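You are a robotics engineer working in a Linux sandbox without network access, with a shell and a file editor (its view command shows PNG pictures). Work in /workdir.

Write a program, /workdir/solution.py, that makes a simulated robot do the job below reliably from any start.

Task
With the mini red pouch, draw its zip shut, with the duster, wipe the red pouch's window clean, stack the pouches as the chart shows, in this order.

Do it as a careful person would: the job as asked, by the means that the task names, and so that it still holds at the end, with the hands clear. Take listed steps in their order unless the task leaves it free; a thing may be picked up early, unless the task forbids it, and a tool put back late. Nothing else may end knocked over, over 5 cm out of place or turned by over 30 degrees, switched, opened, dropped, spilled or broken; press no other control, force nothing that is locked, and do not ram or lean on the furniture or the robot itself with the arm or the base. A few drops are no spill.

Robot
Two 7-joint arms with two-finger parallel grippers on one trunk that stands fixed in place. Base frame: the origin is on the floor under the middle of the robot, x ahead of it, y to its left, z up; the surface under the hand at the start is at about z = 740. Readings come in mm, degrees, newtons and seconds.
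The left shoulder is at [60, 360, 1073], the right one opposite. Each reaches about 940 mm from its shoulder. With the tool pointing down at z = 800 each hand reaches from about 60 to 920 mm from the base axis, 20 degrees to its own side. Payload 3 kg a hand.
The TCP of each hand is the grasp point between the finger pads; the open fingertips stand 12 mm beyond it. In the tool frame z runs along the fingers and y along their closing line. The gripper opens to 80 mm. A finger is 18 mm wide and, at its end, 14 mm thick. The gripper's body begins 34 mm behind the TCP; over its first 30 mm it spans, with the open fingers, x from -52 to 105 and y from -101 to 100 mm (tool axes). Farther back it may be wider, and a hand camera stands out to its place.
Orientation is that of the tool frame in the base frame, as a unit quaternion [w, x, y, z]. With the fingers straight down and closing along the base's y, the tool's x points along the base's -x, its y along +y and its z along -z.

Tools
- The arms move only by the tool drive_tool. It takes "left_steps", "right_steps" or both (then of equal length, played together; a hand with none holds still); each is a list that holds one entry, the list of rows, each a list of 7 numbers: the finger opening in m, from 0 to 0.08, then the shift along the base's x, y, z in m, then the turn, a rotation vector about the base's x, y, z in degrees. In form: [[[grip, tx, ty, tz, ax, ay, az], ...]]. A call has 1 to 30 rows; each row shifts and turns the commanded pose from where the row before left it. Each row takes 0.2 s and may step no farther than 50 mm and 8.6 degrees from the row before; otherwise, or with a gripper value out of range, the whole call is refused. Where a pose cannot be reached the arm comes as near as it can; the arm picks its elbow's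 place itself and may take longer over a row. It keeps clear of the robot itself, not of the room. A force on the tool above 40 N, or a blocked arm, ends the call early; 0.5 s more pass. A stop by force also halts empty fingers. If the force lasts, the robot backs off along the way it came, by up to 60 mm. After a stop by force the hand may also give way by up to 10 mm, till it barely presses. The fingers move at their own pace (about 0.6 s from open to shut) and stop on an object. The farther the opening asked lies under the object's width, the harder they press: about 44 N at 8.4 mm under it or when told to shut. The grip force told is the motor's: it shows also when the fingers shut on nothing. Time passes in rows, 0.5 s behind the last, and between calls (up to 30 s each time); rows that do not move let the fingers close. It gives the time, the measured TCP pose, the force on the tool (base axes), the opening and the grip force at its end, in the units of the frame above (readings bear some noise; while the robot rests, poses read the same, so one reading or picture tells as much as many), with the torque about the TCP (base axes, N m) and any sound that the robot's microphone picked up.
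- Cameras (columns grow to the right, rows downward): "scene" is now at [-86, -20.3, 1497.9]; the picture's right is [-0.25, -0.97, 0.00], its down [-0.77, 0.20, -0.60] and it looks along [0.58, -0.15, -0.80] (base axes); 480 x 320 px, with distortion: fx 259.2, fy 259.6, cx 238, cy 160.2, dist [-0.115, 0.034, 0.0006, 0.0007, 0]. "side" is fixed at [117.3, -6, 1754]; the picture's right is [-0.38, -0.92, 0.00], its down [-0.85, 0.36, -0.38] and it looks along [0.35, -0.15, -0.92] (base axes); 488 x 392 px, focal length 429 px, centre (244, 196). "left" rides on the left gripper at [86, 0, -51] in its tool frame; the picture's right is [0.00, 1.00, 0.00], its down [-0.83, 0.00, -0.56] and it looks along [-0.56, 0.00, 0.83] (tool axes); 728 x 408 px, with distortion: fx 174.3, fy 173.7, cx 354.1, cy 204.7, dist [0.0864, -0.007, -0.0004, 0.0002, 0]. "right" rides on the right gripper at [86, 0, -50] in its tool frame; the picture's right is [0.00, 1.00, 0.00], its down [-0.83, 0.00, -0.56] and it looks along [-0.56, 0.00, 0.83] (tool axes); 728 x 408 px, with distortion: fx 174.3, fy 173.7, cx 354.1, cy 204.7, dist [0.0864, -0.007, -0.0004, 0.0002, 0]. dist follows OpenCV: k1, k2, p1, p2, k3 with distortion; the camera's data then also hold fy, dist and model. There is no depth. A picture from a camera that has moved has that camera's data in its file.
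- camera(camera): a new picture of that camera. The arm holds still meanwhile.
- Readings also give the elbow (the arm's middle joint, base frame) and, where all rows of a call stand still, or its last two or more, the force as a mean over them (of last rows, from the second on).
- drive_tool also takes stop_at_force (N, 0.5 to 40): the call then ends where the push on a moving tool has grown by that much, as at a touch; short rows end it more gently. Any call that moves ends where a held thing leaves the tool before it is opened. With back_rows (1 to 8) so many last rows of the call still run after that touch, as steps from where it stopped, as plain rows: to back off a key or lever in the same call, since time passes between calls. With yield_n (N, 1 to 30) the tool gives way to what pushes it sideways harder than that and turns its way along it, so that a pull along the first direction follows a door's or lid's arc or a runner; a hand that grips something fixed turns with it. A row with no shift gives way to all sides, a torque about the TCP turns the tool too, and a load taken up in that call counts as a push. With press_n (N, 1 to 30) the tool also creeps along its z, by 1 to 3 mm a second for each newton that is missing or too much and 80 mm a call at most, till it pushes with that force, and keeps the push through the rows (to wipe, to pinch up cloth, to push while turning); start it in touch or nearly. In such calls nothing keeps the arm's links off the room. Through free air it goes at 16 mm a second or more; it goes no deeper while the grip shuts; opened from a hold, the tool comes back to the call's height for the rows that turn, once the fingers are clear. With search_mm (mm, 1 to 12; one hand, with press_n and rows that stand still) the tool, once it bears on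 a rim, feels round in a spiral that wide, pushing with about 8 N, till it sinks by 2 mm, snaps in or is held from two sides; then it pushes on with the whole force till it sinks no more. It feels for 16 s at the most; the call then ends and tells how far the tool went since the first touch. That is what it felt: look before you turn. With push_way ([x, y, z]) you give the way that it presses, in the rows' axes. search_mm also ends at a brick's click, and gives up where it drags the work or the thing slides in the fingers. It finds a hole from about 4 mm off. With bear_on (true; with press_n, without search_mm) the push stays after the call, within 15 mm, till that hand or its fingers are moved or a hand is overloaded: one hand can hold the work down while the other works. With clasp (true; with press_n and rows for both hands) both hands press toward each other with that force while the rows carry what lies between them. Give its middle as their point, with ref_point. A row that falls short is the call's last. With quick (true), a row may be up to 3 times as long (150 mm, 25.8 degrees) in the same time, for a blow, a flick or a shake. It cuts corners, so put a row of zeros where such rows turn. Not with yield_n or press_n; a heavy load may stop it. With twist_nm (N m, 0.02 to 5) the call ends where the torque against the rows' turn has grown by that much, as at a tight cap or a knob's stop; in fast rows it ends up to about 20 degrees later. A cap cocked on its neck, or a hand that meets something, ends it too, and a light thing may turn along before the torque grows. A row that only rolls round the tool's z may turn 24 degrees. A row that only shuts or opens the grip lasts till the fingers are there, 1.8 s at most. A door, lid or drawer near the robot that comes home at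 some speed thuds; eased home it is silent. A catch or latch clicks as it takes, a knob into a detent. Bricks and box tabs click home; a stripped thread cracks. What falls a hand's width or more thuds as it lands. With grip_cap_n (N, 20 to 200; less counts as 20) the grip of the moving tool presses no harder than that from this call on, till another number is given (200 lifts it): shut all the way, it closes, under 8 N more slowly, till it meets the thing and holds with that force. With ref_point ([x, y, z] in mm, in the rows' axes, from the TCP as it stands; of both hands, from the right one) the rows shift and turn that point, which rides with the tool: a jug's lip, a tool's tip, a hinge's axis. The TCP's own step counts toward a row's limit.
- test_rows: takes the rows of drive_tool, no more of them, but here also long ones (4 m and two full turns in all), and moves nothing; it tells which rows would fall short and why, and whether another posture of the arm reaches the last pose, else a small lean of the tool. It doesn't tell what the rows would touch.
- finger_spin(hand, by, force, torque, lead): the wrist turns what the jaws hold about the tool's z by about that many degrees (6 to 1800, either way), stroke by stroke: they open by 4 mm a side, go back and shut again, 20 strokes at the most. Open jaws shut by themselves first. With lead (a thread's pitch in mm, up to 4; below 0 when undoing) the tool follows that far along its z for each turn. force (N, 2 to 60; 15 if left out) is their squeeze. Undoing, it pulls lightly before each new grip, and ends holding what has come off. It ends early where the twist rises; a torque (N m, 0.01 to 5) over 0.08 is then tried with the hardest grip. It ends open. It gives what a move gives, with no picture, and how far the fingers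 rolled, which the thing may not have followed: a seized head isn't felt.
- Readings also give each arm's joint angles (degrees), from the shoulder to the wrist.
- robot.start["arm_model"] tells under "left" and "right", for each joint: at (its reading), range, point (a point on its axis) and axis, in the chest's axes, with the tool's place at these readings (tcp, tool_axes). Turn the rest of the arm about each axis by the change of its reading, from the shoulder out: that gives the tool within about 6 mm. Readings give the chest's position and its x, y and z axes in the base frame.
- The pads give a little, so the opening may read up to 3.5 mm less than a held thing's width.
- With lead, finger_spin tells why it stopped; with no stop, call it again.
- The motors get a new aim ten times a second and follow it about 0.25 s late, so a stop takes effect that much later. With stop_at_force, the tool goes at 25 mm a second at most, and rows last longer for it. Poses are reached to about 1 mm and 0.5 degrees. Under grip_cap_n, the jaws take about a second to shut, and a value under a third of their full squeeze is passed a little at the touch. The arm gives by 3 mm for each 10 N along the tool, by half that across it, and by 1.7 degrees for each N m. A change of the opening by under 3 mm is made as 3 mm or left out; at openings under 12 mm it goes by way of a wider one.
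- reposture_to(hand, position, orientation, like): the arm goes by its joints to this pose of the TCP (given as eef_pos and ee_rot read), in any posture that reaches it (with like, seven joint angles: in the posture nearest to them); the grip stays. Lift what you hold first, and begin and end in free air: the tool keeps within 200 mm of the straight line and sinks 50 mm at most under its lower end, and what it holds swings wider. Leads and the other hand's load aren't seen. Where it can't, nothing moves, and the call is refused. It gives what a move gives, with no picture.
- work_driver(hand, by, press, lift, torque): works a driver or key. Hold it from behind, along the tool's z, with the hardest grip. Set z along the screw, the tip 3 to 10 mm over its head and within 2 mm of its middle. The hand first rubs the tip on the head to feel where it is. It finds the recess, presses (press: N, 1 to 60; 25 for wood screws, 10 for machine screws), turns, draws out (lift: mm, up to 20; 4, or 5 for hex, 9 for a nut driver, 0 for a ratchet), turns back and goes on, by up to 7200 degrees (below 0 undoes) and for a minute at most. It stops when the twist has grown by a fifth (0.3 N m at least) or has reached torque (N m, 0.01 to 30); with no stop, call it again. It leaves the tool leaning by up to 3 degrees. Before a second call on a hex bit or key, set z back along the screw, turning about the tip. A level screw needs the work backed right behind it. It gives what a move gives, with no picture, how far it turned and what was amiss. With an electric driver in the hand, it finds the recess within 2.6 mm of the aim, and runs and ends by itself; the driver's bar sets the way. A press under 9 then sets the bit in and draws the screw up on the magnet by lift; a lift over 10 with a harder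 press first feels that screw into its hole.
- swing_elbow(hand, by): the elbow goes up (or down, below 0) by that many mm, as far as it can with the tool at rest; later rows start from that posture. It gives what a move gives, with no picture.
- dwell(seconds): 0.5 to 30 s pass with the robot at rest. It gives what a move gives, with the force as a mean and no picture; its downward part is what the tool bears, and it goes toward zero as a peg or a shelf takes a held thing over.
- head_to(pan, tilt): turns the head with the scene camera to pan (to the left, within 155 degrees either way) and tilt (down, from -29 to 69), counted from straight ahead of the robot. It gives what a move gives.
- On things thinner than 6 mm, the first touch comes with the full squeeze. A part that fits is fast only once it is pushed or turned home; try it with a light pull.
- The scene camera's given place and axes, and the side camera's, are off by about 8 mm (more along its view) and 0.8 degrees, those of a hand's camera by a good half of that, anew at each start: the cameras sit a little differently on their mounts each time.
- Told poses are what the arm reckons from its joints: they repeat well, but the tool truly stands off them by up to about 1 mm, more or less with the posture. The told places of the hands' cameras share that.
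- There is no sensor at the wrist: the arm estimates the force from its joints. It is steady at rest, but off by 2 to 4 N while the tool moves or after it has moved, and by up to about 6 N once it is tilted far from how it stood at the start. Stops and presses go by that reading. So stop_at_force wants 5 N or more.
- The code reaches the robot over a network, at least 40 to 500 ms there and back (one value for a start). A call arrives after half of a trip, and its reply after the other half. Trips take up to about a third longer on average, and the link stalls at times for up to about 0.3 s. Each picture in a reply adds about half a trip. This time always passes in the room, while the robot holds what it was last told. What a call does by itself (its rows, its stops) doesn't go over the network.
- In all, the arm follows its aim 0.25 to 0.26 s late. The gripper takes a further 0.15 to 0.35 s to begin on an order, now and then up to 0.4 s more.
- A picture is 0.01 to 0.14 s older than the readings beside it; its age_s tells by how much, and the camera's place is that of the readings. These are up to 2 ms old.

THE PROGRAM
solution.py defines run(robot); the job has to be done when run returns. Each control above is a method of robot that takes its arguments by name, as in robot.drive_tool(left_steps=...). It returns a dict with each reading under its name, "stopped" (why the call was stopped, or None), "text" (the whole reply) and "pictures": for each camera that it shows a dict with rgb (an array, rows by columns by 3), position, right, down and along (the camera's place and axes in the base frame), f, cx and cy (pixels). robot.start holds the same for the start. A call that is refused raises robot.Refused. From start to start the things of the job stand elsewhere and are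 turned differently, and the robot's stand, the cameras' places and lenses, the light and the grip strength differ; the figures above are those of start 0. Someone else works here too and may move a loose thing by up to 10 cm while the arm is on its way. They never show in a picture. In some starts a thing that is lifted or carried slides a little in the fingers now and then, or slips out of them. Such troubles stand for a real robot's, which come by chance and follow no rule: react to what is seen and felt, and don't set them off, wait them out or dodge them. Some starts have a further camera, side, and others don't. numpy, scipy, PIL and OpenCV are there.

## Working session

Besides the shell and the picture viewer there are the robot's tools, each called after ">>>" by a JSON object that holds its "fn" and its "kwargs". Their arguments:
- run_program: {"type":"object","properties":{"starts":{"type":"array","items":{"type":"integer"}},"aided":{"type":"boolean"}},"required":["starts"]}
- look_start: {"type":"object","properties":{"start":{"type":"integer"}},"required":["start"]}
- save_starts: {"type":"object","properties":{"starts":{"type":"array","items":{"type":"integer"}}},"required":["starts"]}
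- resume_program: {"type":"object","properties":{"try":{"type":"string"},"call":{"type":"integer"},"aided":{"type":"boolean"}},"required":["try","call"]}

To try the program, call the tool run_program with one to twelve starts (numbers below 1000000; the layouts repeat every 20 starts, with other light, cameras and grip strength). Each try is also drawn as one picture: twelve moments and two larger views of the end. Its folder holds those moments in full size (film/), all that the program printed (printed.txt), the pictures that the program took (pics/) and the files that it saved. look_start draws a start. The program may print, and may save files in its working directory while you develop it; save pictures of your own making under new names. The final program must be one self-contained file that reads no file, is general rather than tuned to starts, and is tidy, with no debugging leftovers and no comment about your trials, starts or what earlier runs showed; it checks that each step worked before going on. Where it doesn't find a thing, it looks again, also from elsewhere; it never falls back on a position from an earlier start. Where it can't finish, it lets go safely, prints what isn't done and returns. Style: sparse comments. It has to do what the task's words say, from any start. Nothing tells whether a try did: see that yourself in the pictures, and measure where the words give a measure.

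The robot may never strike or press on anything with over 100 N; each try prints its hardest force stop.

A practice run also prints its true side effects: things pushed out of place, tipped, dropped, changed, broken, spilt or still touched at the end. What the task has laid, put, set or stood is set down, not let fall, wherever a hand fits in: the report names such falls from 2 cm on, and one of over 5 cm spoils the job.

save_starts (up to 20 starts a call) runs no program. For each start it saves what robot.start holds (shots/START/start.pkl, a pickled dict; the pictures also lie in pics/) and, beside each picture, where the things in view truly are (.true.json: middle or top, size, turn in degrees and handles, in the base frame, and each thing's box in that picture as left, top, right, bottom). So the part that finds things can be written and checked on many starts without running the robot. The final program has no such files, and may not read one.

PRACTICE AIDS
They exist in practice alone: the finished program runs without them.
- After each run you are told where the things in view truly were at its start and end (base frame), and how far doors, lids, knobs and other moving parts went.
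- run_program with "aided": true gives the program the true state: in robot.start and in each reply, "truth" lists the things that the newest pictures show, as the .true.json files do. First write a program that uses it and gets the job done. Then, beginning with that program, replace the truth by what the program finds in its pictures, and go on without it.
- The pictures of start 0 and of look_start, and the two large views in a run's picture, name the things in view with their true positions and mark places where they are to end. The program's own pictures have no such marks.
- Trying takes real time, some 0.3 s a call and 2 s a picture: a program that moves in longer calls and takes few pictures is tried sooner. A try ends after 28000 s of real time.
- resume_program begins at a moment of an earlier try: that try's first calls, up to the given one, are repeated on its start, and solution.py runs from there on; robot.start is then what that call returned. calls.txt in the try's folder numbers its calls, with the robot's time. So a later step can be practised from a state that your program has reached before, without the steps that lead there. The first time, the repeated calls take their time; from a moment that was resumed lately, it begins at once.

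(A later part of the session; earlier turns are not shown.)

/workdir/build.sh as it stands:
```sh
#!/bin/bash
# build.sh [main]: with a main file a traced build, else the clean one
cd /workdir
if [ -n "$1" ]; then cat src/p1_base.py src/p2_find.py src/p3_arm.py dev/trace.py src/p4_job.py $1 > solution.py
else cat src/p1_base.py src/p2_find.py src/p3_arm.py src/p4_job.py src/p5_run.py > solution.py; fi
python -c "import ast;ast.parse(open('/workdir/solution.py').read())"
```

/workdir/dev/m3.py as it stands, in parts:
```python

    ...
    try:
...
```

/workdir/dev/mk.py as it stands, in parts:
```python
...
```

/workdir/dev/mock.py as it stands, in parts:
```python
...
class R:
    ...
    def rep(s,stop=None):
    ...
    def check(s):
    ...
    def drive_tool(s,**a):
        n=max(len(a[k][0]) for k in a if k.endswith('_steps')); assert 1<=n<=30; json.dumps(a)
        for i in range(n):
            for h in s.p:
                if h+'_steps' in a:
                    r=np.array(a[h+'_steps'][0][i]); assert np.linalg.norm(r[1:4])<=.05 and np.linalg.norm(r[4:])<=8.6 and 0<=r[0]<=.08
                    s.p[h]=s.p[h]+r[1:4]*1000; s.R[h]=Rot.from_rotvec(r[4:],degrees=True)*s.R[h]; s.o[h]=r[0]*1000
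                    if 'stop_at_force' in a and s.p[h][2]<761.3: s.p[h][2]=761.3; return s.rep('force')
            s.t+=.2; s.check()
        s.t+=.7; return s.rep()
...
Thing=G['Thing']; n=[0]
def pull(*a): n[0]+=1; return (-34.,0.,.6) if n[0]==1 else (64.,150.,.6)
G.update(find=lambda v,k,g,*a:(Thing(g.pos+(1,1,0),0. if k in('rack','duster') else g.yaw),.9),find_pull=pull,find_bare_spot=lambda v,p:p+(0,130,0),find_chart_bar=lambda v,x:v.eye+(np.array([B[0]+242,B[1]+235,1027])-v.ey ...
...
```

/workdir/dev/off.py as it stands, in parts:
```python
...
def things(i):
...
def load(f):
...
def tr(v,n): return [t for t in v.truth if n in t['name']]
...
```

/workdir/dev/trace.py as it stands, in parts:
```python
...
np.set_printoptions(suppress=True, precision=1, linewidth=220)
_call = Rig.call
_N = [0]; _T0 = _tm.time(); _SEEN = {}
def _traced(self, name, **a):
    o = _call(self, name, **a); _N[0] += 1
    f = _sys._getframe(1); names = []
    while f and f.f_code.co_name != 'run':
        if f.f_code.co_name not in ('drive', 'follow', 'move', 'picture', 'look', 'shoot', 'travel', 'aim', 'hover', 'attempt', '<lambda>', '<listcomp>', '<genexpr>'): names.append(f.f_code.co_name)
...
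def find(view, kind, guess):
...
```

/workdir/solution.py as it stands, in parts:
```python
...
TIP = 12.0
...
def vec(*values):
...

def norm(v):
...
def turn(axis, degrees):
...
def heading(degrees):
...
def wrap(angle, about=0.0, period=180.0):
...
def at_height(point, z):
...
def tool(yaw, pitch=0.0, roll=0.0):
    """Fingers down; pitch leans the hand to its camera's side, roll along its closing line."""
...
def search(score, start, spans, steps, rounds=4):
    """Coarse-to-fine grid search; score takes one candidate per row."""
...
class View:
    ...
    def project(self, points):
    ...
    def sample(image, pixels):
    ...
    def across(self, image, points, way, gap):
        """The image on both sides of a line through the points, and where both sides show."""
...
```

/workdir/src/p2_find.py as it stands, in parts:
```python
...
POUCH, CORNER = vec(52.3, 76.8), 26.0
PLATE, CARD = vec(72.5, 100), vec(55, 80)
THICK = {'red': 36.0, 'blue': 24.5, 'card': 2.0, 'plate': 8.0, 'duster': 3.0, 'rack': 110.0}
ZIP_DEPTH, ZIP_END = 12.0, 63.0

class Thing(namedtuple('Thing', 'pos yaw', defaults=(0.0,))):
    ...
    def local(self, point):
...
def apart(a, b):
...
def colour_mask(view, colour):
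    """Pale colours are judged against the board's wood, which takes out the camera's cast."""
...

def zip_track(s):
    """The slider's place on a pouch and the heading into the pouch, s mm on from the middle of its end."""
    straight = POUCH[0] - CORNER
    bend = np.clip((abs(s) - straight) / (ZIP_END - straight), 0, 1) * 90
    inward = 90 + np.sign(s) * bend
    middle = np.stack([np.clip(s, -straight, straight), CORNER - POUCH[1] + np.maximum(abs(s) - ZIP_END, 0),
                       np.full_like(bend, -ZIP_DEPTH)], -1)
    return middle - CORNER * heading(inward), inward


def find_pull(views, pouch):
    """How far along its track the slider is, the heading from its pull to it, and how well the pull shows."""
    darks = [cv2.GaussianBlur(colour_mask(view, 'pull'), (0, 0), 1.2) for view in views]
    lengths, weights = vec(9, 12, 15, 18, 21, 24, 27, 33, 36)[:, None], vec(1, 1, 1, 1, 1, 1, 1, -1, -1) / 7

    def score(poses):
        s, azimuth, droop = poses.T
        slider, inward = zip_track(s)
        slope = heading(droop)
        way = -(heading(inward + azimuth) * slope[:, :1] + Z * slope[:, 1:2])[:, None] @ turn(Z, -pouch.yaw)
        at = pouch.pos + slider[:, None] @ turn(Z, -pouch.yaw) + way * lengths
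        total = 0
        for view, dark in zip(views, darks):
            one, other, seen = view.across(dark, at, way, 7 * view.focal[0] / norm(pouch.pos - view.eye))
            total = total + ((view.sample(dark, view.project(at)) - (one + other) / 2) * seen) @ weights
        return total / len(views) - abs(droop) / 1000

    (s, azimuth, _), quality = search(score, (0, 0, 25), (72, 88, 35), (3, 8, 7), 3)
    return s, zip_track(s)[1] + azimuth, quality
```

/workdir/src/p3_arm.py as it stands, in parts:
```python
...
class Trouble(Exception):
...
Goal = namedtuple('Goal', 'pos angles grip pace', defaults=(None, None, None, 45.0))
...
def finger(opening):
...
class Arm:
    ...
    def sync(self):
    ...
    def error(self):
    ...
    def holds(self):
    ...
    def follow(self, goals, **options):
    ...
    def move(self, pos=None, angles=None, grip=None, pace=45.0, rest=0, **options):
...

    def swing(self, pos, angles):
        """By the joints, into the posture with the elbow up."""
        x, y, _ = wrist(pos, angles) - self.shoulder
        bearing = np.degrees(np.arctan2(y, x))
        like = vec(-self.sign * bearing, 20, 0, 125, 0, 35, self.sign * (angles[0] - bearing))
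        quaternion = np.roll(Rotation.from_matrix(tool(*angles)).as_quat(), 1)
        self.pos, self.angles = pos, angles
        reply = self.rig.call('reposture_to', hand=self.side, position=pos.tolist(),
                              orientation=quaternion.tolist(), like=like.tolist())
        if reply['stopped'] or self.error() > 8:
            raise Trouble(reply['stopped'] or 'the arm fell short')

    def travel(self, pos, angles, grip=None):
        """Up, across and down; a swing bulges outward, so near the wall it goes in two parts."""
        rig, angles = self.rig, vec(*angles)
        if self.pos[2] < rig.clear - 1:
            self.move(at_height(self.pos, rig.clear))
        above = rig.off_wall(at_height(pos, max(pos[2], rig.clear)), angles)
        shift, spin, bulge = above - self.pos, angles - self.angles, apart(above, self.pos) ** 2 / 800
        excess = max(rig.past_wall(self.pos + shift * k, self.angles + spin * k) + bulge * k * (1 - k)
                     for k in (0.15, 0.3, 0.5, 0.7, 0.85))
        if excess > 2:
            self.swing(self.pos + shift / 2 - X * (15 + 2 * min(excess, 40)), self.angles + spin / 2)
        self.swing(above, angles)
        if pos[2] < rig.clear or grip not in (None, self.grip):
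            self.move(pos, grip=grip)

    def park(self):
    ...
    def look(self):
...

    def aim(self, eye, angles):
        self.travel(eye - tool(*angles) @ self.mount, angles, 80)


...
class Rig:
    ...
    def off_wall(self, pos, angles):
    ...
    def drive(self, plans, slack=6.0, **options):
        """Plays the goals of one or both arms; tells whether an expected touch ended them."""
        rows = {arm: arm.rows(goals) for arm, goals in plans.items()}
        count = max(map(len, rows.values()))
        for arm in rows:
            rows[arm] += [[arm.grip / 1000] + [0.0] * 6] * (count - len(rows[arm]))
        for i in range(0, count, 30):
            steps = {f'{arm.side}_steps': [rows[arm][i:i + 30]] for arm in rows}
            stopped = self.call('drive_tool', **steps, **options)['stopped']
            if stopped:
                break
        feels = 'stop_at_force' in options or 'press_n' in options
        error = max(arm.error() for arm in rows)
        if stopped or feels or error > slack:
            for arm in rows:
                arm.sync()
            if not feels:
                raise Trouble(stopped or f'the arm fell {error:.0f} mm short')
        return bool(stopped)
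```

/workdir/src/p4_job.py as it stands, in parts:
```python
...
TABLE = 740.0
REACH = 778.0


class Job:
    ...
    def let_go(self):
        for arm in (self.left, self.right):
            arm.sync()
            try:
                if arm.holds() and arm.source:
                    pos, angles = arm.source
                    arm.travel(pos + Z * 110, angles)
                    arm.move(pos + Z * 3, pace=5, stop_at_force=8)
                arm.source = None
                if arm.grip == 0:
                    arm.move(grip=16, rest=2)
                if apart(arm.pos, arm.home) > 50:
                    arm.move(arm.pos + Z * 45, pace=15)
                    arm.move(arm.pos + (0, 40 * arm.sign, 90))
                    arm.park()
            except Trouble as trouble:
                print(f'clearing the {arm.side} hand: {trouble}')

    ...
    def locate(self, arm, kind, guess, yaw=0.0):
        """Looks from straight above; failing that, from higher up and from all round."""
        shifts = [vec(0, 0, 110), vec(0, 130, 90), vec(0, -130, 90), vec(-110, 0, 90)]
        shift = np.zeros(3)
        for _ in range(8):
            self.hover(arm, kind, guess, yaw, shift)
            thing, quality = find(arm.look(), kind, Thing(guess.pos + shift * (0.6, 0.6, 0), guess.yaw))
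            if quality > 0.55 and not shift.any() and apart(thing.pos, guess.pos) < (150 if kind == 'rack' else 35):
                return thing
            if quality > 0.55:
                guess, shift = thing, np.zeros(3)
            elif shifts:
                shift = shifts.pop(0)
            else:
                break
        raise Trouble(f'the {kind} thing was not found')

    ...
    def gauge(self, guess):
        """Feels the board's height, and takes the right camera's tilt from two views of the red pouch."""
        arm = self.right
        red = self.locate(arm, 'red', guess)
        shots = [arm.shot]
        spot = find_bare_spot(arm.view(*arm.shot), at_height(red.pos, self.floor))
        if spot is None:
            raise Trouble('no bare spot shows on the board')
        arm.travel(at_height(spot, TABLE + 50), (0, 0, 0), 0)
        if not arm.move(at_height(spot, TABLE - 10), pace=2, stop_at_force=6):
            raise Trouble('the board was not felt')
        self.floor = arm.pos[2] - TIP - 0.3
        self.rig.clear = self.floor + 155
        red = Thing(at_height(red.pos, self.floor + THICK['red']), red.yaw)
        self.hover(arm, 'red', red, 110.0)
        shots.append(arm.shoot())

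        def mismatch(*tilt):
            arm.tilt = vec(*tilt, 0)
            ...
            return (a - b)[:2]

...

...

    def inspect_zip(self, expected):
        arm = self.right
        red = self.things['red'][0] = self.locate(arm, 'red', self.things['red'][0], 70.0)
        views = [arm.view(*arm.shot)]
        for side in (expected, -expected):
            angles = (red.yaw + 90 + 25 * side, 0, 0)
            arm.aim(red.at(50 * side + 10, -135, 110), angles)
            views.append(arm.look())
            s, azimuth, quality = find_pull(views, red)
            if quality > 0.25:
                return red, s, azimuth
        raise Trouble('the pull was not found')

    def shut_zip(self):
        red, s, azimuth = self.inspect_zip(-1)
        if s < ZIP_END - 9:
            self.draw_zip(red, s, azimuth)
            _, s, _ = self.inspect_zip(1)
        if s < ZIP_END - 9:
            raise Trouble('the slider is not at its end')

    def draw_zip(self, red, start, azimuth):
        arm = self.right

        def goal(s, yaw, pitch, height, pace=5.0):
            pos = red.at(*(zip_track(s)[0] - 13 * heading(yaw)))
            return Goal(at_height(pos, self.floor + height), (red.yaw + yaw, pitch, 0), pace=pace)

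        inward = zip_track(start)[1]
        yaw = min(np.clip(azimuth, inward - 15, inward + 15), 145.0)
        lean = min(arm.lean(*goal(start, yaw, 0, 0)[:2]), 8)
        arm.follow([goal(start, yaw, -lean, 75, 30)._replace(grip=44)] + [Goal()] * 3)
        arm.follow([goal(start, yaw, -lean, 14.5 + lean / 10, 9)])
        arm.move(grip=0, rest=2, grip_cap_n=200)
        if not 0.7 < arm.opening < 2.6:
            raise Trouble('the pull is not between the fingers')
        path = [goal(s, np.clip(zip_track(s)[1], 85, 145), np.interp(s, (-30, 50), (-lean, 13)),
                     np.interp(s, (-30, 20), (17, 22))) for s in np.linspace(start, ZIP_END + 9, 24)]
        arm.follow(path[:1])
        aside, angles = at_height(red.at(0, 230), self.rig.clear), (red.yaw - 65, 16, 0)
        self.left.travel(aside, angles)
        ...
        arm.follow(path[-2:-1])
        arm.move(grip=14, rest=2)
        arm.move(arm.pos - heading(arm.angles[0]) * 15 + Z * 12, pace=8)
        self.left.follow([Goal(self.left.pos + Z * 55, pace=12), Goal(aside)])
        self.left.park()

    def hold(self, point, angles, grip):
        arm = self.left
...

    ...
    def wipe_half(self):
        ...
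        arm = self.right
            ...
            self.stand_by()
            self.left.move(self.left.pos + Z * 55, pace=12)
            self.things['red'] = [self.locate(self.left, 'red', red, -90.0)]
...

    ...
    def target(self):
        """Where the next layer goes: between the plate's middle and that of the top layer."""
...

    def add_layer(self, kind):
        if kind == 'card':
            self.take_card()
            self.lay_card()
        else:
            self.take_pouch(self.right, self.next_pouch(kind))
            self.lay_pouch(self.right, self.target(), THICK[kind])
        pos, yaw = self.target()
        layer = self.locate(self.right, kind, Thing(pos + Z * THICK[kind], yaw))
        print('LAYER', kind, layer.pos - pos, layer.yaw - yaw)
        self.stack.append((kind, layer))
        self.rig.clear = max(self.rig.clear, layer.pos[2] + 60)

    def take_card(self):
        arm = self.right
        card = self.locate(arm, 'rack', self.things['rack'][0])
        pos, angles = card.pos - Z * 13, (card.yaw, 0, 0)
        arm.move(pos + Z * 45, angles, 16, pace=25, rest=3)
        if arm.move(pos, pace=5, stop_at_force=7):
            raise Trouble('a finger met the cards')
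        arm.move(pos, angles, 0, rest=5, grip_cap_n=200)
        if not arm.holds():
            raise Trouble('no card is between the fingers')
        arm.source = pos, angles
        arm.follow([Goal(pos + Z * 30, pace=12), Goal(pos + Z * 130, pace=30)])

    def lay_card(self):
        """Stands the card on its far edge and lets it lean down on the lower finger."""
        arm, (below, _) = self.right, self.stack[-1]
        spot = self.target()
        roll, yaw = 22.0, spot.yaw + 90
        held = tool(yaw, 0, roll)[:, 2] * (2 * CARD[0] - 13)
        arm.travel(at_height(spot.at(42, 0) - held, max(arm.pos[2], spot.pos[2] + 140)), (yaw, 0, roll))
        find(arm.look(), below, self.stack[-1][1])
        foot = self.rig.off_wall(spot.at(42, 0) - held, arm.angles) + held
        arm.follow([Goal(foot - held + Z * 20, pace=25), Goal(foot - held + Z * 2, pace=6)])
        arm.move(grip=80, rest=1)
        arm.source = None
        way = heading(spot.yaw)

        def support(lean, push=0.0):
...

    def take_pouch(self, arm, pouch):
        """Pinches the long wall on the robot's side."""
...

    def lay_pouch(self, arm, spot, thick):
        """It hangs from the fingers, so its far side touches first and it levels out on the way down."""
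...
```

```bash
cd /workdir && cat > dev/ed.py <<'E'
def sub(f, a, b):
    f = '/workdir/src/' + f if '/' not in f else f
    s = open(f).read(); assert s.count(a) == 1, (f, s.count(a), a); open(f, 'w').write(s.replace(a, b))
def block(f, a, z, b):
    f = '/workdir/src/' + f if '/' not in f else f
    s = open(f).read(); assert s.count(a) == 1, (f, s.count(a), a); i = s.index(a); j = s.index(z, i + 1) if z else len(s); open(f, 'w').write(s[:i] + b + s[j:])
E
cat > tmp/ed1.py <<'E'
exec(open('/workdir/dev/ed.py').read())
sub('p2_find.py', "ZIP_DEPTH, ZIP_END = 12.0, 63.0", "ZIP_DEPTH, ZIP_END, PULL = 15.5, 62.0, 27.0")
block('p2_find.py', 'def zip_track', None, '''def zip_track(s):
    """The slider's place on a pouch and the heading into the pouch, s mm on from the middle of its end."""
    straight, arc = POUCH[0] - CORNER, CORNER * np.pi / 2
    inward = 90 + np.sign(s) * np.clip((abs(s) - straight) / arc, 0, 1) * 90
    middle = np.stack([np.clip(s, -straight, straight), CORNER - POUCH[1] + np.maximum(abs(s) - straight - arc, 0),
                       np.full_like(inward, -ZIP_DEPTH)], -1)
    return middle - (CORNER + 1) * heading(inward), inward


def find_pull(views, pouch):
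    """How far along its track the slider is, where its pull's tip is on the pouch, and how well the pull shows."""
    darks = [cv2.GaussianBlur(colour_mask(view, 'pull'), (0, 0), 1.5) for view in views]
    lengths = PULL + vec(-17, -14, -11, -8, -5, -2, 2, 5)[:, None]
    weights = vec(1, 1, 1, 1, 1, 2, -2, -1) / 7

    def ray(poses):
        s, swing, droop = poses.T
        slider, inward = zip_track(s)
        slope = heading(droop)
        return slider[:, None], -(heading(inward + swing) * slope[:, :1] + Z * slope[:, 1:2])[:, None]

    def score(poses):
        slider, way = (part @ turn(Z, -pouch.yaw) for part in ray(poses))
        at, total = pouch.pos + slider + way * lengths, 0
        for view, dark in zip(views, darks):
            one, other, seen = view.across(dark, at, way, 7 * view.focal[0] / norm(pouch.pos - view.eye))
            total = total + ((view.sample(dark, view.project(at)) - (one + other) / 2) * seen) @ weights
        return total / len(views)

    pose, quality = search(score, (0, 0, 21), (70, 88, 35), (2, 6, 7), 3)
    slider, way = ray(pose[None])
    return pose[0], (slider + way * PULL).ravel(), quality
''')

sub('p3_arm.py', '''    def swing(self, pos''', '''    def rise(self, height, pace=45.0):
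        self.move(self.pos + Z * height, pace=pace, slack=np.inf)
        self.sync()

    def swing(self, pos''')
sub('p3_arm.py', '''        if self.pos[2] < rig.clear - 1:
            self.move(at_height(self.pos, rig.clear))
        above = rig.off_wall(at_height(pos, max(pos[2], rig.clear)), angles)
''', '''        if self.pos[2] < rig.clear - 15:
            self.rise(rig.clear - self.pos[2])
        low = pos[2] < rig.clear - 15
        above = rig.off_wall(at_height(pos, rig.clear) if low else pos, angles)
''')
sub('p3_arm.py', "if pos[2] < rig.clear or grip", "if low or grip")
block('p3_arm.py', "        feels = 'stop_at_force'", None, '''        pressed, error = 'press_n' in options, max(arm.error() for arm in rows)
        if stopped or pressed or error > slack:
            for arm in rows:
                arm.sync()
            if not pressed and not (stopped and 'stop_at_force' in options):
                raise Trouble(stopped or f'the arm fell {error:.0f} mm short')
        return bool(stopped)
''')

J='p4_job.py'
sub(J, '''                    arm.move(grip=16, rest=2)
                if apart(arm.pos, arm.home) > 50:
                    arm.move(arm.pos + Z * 45, pace=15)
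                    arm.move(arm.pos + (0, 40 * arm.sign, 90))
''', '''                    arm.move(grip=28, rest=2, slack=np.inf)
                if apart(arm.pos, arm.home) > 50:
                    arm.rise(45, 15)
                    arm.move(arm.pos + (0, 40 * arm.sign, 90), slack=np.inf)
''')
sub(J, '''        arm.travel(at_height(spot, TABLE + 50), (0, 0, 0), 0)
        if not arm.move(at_height(spot, TABLE - 10), pace=2, stop_at_force=6):''', '''        arm.travel(at_height(spot, TABLE + 42), (0, 0, 0), 0)
        if not arm.move(at_height(spot, TABLE), pace=1, stop_at_force=6):''')
block(J, '    def inspect_zip', '    def hold(', '''    def inspect_zip(self, expected):
        arm = self.right
        red = self.things['red'][0] = self.locate(arm, 'red', self.things['red'][0], 70.0)
        for side in (expected, -expected):
            views = []
            for x, y, yaw in ((20, -140, 15), (110, -120, 45)):
                arm.aim(red.at(x * side, y, 95), (red.yaw + 90 + yaw * side, 0, 0), over=not views)
                views.append(arm.look())
            s, tip, quality = find_pull(views, red)
            if quality > 0.35:
                return red, s, tip
        raise Trouble('the pull was not found')

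    def shut_zip(self):
        red, s, tip = self.inspect_zip(-1)
        if s < ZIP_END - 6:
            self.draw_zip(red, s, tip)
            _, s, _ = self.inspect_zip(1)
        if s < ZIP_END - 6:
            raise Trouble('the slider is not at its end')

    def draw_zip(self, red, start, tip):
        """The fingers face the pouch from the pull's tip and swing the pull out as they close."""
        arm, slider = self.right, zip_track(start)[0]
        core = vec(*np.clip(tip[:2], CORNER - POUCH, POUCH - CORNER), 0)
        facing = wrap(np.degrees(np.arctan2(*(core - tip)[1::-1])), 90, 360)
        yaw = np.clip(facing, 15, 145)
        length = (slider - core) @ heading(yaw) + CORNER + 12
        opening = 2 * abs((tip - slider) @ heading(yaw + 90)) + 22

        def goal(s, yaw, pitch, height, pace=5.0):
            pos = red.at(*(zip_track(s)[0] - length * heading(yaw)))
            return Goal(at_height(pos, self.floor + height), (red.yaw + yaw, pitch, 0), pace=pace)

        lean = min(arm.lean(*goal(start, yaw, 0, 0)[:2]), 8)
        height = np.clip(THICK['red'] + tip[2] + 6, 14.5 + lean / 10, 28)
        above = goal(start, yaw, -lean, 70, 30)._replace(grip=opening)
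        arm.follow([above, Goal(), Goal(), goal(start, yaw, -lean, height, 8)])
        arm.look()  # DEV
        arm.move(grip=0, rest=2, grip_cap_n=200)
        arm.look()  # DEV
        if not 0.7 < arm.opening < 2.6:
            raise Trouble('the pull is not between the fingers')
        arm.follow([goal(start, a, -lean, max(height, 17)) for a in np.linspace(yaw, max(yaw, 85), 10)])
        path = [goal(s, np.clip(zip_track(s)[1], max(yaw, 85), 145), np.interp(s, (-30, 50), (-lean, 13)),
                     np.interp(s, (-30, 20), (max(height, 17), 25))) for s in np.linspace(start, ZIP_END + 16, 24)]
        arm.follow(path[:1])
        aside, angles = at_height(red.at(0, 230), self.rig.clear), (red.yaw - 65, 16, 0)
        self.left.travel(aside, angles)
        self.hold(red.at(-4, 35), angles, 50)
        arm.follow(path + [Goal()] * 2, slack=10)
        arm.look()  # DEV
        arm.follow(path[-3:-2])
        arm.move(grip=14, rest=2)
        arm.move(arm.pos - heading(arm.angles[0]) * 15 + Z * 12, pace=8)
        self.left.rise(60, 12)
        self.left.move(aside)
        self.left.park()

''')
sub('p3_arm.py', '''    def aim(self, eye, angles):
        self.travel(eye - tool(*angles) @ self.mount, angles, 80)''', '''    def aim(self, eye, angles, over=True):
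        (self.travel if over else self.move)(eye - tool(*angles) @ self.mount, angles, 80)''')
sub(J, "self.left.move(self.left.pos + Z * 55, pace=12)", "self.left.rise(60, 12)")
block(J, '    def add_layer', '    def take_pouch', '''    def add_layer(self, kind):
        arm = self.right
        if kind == 'card':
            self.take_card()
            self.lay_card()
        else:
            self.take_pouch(arm, self.next_pouch(kind))
            self.lay_pouch(arm, self.target(), THICK[kind])
        pos, yaw = self.target()
        spot = Thing(pos + Z * THICK[kind], yaw)
        layer = self.locate(arm, kind, spot)
        print('LAYER', kind, spot.local(layer.pos), round(layer.yaw - yaw, 1))  # DEV
        if len(self.stack) == 1 and apart(layer.pos, pos) > 6:
            self.centre_card(layer, spot)
            layer = self.locate(arm, kind, spot)
            print('LAYER again', kind, spot.local(layer.pos), round(layer.yaw - yaw, 1))  # DEV
        if kind != 'card':
            self.vacant = self.things[kind].pop(0)
        self.stack.append((kind, layer))
        self.rig.clear = max(self.rig.clear, layer.pos[2] + 70)

    def take_card(self):
        arm = self.right
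        card = self.locate(arm, 'rack', self.things['rack'][0])
        pos, angles = card.pos - Z * CARD_GRIP, (card.yaw, 0, 0)
        arm.move(card.pos + Z * 30, angles, 16, pace=25, rest=3)
        if arm.move(pos, pace=5, stop_at_force=7):
            raise Trouble('a finger met the cards')
        arm.move(grip=0, rest=5, grip_cap_n=200)
        if not arm.holds():
            raise Trouble('no card is between the fingers')
        arm.source = pos, angles
        arm.follow([Goal(pos + Z * 30, pace=12), Goal(pos + Z * 145, pace=25)])

    def lay_card(self):
        """Stands the card on its far edge and lets it lean down on the lower finger."""
        arm, on_plate = self.right, len(self.stack) == 1
        spot = self.target()
        roll, yaw, length = 22.0, spot.yaw + 90, 2 * CARD[0] - CARD_GRIP
        arm.travel(at_height(spot.at(10, 0), max(arm.pos[2], spot.pos[2] + 145)), (yaw, 0, roll * (not on_plate)))
        find(arm.look(), *self.stack[-1])  # DEV
        if on_plate:
            arm.move(spot.at(0, 0, length + 35), pace=25)
            if not arm.move(spot.at(0, 0, length - 12), pace=1.2, stop_at_force=6):
                raise Trouble('the plate was not felt')
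            length = arm.pos[2] - spot.pos[2]
        held = tool(yaw, 0, roll)[:, 2] * length
        foot = self.rig.off_wall(spot.at(28 if on_plate else 42, 0) - held, (yaw, 0, roll)) + held
        arm.follow([Goal(foot - held + Z * 25, (yaw, 0, roll), pace=20), Goal(foot - held + Z * 2, pace=6)])
        arm.move(grip=80, rest=1)
        arm.source = None
        way = heading(spot.yaw)

        def support(lean, push=0.0):
            angles = (yaw, 0, np.interp(lean, (44, 90), (roll, 12)))
            tip = foot + way * push + 106 * (Z * np.cos(np.radians(lean)) - way * np.sin(np.radians(lean)))
            return Goal(tip - tool(*angles) @ vec(0, 40, -3), angles, pace=6 if push else 9)

        end, push = (80, 0.1) if on_plate else (87, CARD[0] - spot.local(foot)[0])
        arm.follow([support(lean) for lean in np.linspace(46, end, 11)] + [support(end, push), Goal(), support(end, -9)])

    def centre_card(self, card, spot):
        """Slides the card over the plate under the spread fingertips."""
        arm, back = self.right, -np.clip(card.pos[0] - spot.pos[0] + 10, 0, 35) * X
        offset = back @ turn(Z, card.yaw) + Z * TIP
        arm.travel(card.at(*offset) + Z * 8, (card.yaw, 0, 0), 70)
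        if arm.move(arm.pos - Z * 15, pace=0.8, stop_at_force=5):
            arm.follow([Goal(), Goal(), Goal(at_height(spot.at(*offset), arm.pos[2]), (spot.yaw, 0, 0), pace=3), Goal()],
                       press_n=5)
        arm.rise(30, 10)

    def next_pouch(self, colour):
        """The nearest pouch of the colour; the left hand brings it over if it is out of reach."""
        pouches, shoulder = self.things[colour], self.right.shoulder
        pouches.sort(key=lambda pouch: apart(pouch.pos, self.stack[0][1].pos))
        if apart(pouches[0].pos - X * 45, shoulder) > REACH and self.vacant and apart(self.vacant.pos, pouches[0].pos) > 60:
            self.right.park()
            self.take_pouch(self.left, self.locate(self.left, colour, pouches[0], -90.0))
            self.lay_pouch(self.left, Thing(at_height(self.vacant.pos, self.floor)), THICK[colour])
            self.left.park()
            pouches[0] = self.vacant
        pouches[0] = self.locate(self.right, colour, pouches[0], 90.0)
        return pouches[0]

''')
sub(J, "REACH = 778.0\n", "REACH = 778.0\nCARD_GRIP = 23.0\n")
sub(J, '''        arm.look()
        arm.follow([Goal(pos + way * ahead''', '''        arm.look()  # DEV
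        arm.follow([Goal(pos + way * ahead''')
sub(J, '''        arm.move(grip=14, rest=2)
        arm.source = None
        arm.move(pos + Z * 60, pace=12)''', '''        arm.move(grip=28, rest=2)
        arm.source = None
        arm.follow([Goal(pos + Z * 22, pace=5), Goal(pos + Z * 60, grip=80, pace=10)])''')

T='/workdir/dev/trace.py'
sub(T, "_call = Rig.call\n", '''_call = Rig.call
_print = print; _LOG = open('trace.txt', 'w')
def print(*a):
    _print(*a, file=_LOG, flush=True)
    if not str(a[0]).startswith(('[', ' ', 'SURVEY')): _print(f'@{_N[0]}', *[str(x)[:110] for x in a])
''')
E
python tmp/ed1.py && sed -i 's#else cat \(.*\) > solution.py#else cat \1 | grep -v "\# DEV" > solution.py#' build.sh && python dev/mk.py z:0,3,4,8,11,16 && ./build.sh dev/m3.py && for s in 0 3 4 5 1; do python dev/mock.py $s 2>&1 | grep -E '!!|mock time|Error|line |END' | cut -d']' -f1 | sort | uniq -c; done
```

```text
      1     r=R(); G['run'
      1   File "/workdir/dev/mock.py", line 49, in <module>
      1   File "solution.py", line 1011, in run
      1   File "solution.py", line 620, in attempt
      1   File "solution.py", line 762, in shut_zip
      1   File "solution.py", line 770, in draw_zip
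      1 TypeError: 'float' object is not subscriptable
      1     r=R(); G['run'
      1   File "/workdir/dev/mock.py", line 49, in <module>
      1   File "solution.py", line 1011, in run
      1   File "solution.py", line 620, in attempt
      1   File "solution.py", line 762, in shut_zip
      1   File "solution.py", line 770, in draw_zip
      1 TypeError: 'float' object is not subscriptable
      1     r=R(); G['run'
      1   File "/workdir/dev/mock.py", line 49, in <module>
      1   File "solution.py", line 1011, in run
      1   File "solution.py", line 620, in attempt
      1   File "solution.py", line 762, in shut_zip
      1   File "solution.py", line 770, in draw_zip
      1 TypeError: 'float' object is not subscriptable
      1     r=R(); G['run'
      1   File "/workdir/dev/mock.py", line 49, in <module>
      1   File "solution.py", line 1011, in run
      1   File "solution.py", line 620, in attempt
      1   File "solution.py", line 762, in shut_zip
      1   File "solution.py", line 770, in draw_zip
      1 TypeError: 'float' object is not subscriptable
      1     r=R(); G['run'
      1   File "/workdir/dev/mock.py", line 49, in <module>
      1   File "solution.py", line 1011, in run
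      1   File "solution.py", line 620, in attempt
      1   File "solution.py", line 762, in shut_zip
      1   File "solution.py", line 770, in draw_zip
      1 TypeError: 'float' object is not subscriptable
```

```bash
cd /workdir && sed -i 's/(-34.,0.,.6) if n\[0\]==1 else (64.,150.,.6)/(-38.,np.array([-64.3,-68,-16.7]),.6) if n[0]==1 else (64.,np.zeros(3),.6)/' dev/mock.py && python - <<'E'
exec(open('/workdir/dev/ed.py').read())
sub('/workdir/dev/mock.py',"            s.t+=.2; s.check()","                    if a.get('stop_at_force')==6 and 840<s.p[h][2]<844: return s.rep('force')\n            s.t+=.2; s.check()")
E
for s in 0 3 4 5 1 8; do echo == $s; python dev/mock.py $s 2>&1 | grep -E '!!|mock time|Error|line |END' | cut -d']' -f1 | sort | uniq -c; done
cat > tmp/b.py <<'E'
exec(open('/workdir/dev/off.py').read())
for s in (0,3,4,8,11,16):
  for k in (0,1):
    a=load(sorted(glob.glob(f'runs/016_start{s}/*inspect_zip.locate.pkl'))[k]); b=load(sorted(glob.glob(f'runs/016_start{s}/*inspect_zip.pkl'))[k])
    T=tr(a,'red')[0]; c=T['centre']
    t,q=find(a,'red',Thing(vec(c[0],c[1],785),0)); t0=time.time()
    print(s,k,find_pull([b],t),time.time()-t0)
E
python tmp/b.py
```

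```text
== 0
      1 mock time 83.60000000000036 pictures 15
== 3
      1 mock time 83.20000000000036 pictures 15
== 4
      1 mock time 82.60000000000036 pictures 15
== 5
      6    !! ['hands 12', 'right body z 765'
      4    !! ['hands 13', 'right body z 765'
     20    !! ['right body z 766'
     20    !! ['right body z 767'
      1 mock time 451.19999999999015 pictures 48
== 1
      4    !! ['hands 12', 'right body z 764'
      4    !! ['hands 12', 'right body z 765'
      1    !! ['hands 13', 'right body z 764'
      1    !! ['hands 13', 'right body z 765'
     10    !! ['right body z 765'
     20    !! ['right body z 766'
     20    !! ['right body z 767'
     10    !! ['right body z 768'
      1 mock time 454.89999999999065 pictures 46
== 8
      1 mock time 83.20000000000036 pictures 15
0 0 (np.float64(-38.5), array([-64.49, -71.51,  -8.97]), 0.76300642692617) 0.061345577239990234
0 1 (np.float64(-37.0), array([-55.53, -66.33, -32.95]), 0.7856463070160576) 0.05724525451660156
3 0 (np.float64(-36.0), array([-62.36, -73.01,  -9.77]), 0.7971946719501699) 0.05745363235473633
3 1 (np.float64(-35.5), array([-55.3 , -67.06, -31.65]), 0.7292818558136267) 0.056894540786743164
4 0 (np.float64(-37.5), array([-63.74, -70.87, -10.58]), 0.8249090622578348) 0.05734419822692871
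4 1 (np.float64(-35.0), array([-54.04, -68.03, -32.95]), 0.7477268681728414) 0.05802607536315918
8 0 (np.float64(-37.0), array([-63.49, -70.86, -12.21]), 0.7996977065571237) 0.0586245059967041
8 1 (np.float64(-37.0), array([-55.49, -67.52, -33.57]), 0.6740146593323776) 0.05922436714172363
11 0 (np.float64(-38.0), array([-64.41, -69.37, -14.68]), 0.776687208342342) 0.05855536460876465
11 1 (np.float64(-33.0), array([-54.5 , -69.46, -30.3 ]), 0.7611624880560807) 0.057068824768066406
16 0 (np.float64(-37.5), array([-64.01, -70.11, -13.85]), 0.7701857760022384) 0.058435916900634766
16 1 (np.float64(-27.5), array([-52.07, -79.21,  -4.3 ]), 0.7251251182918037) 0.05650687217712402
```

```bash
cd /workdir && python dev/mk.py && ./build.sh dev/m3.py
```

```text
(no output)
```

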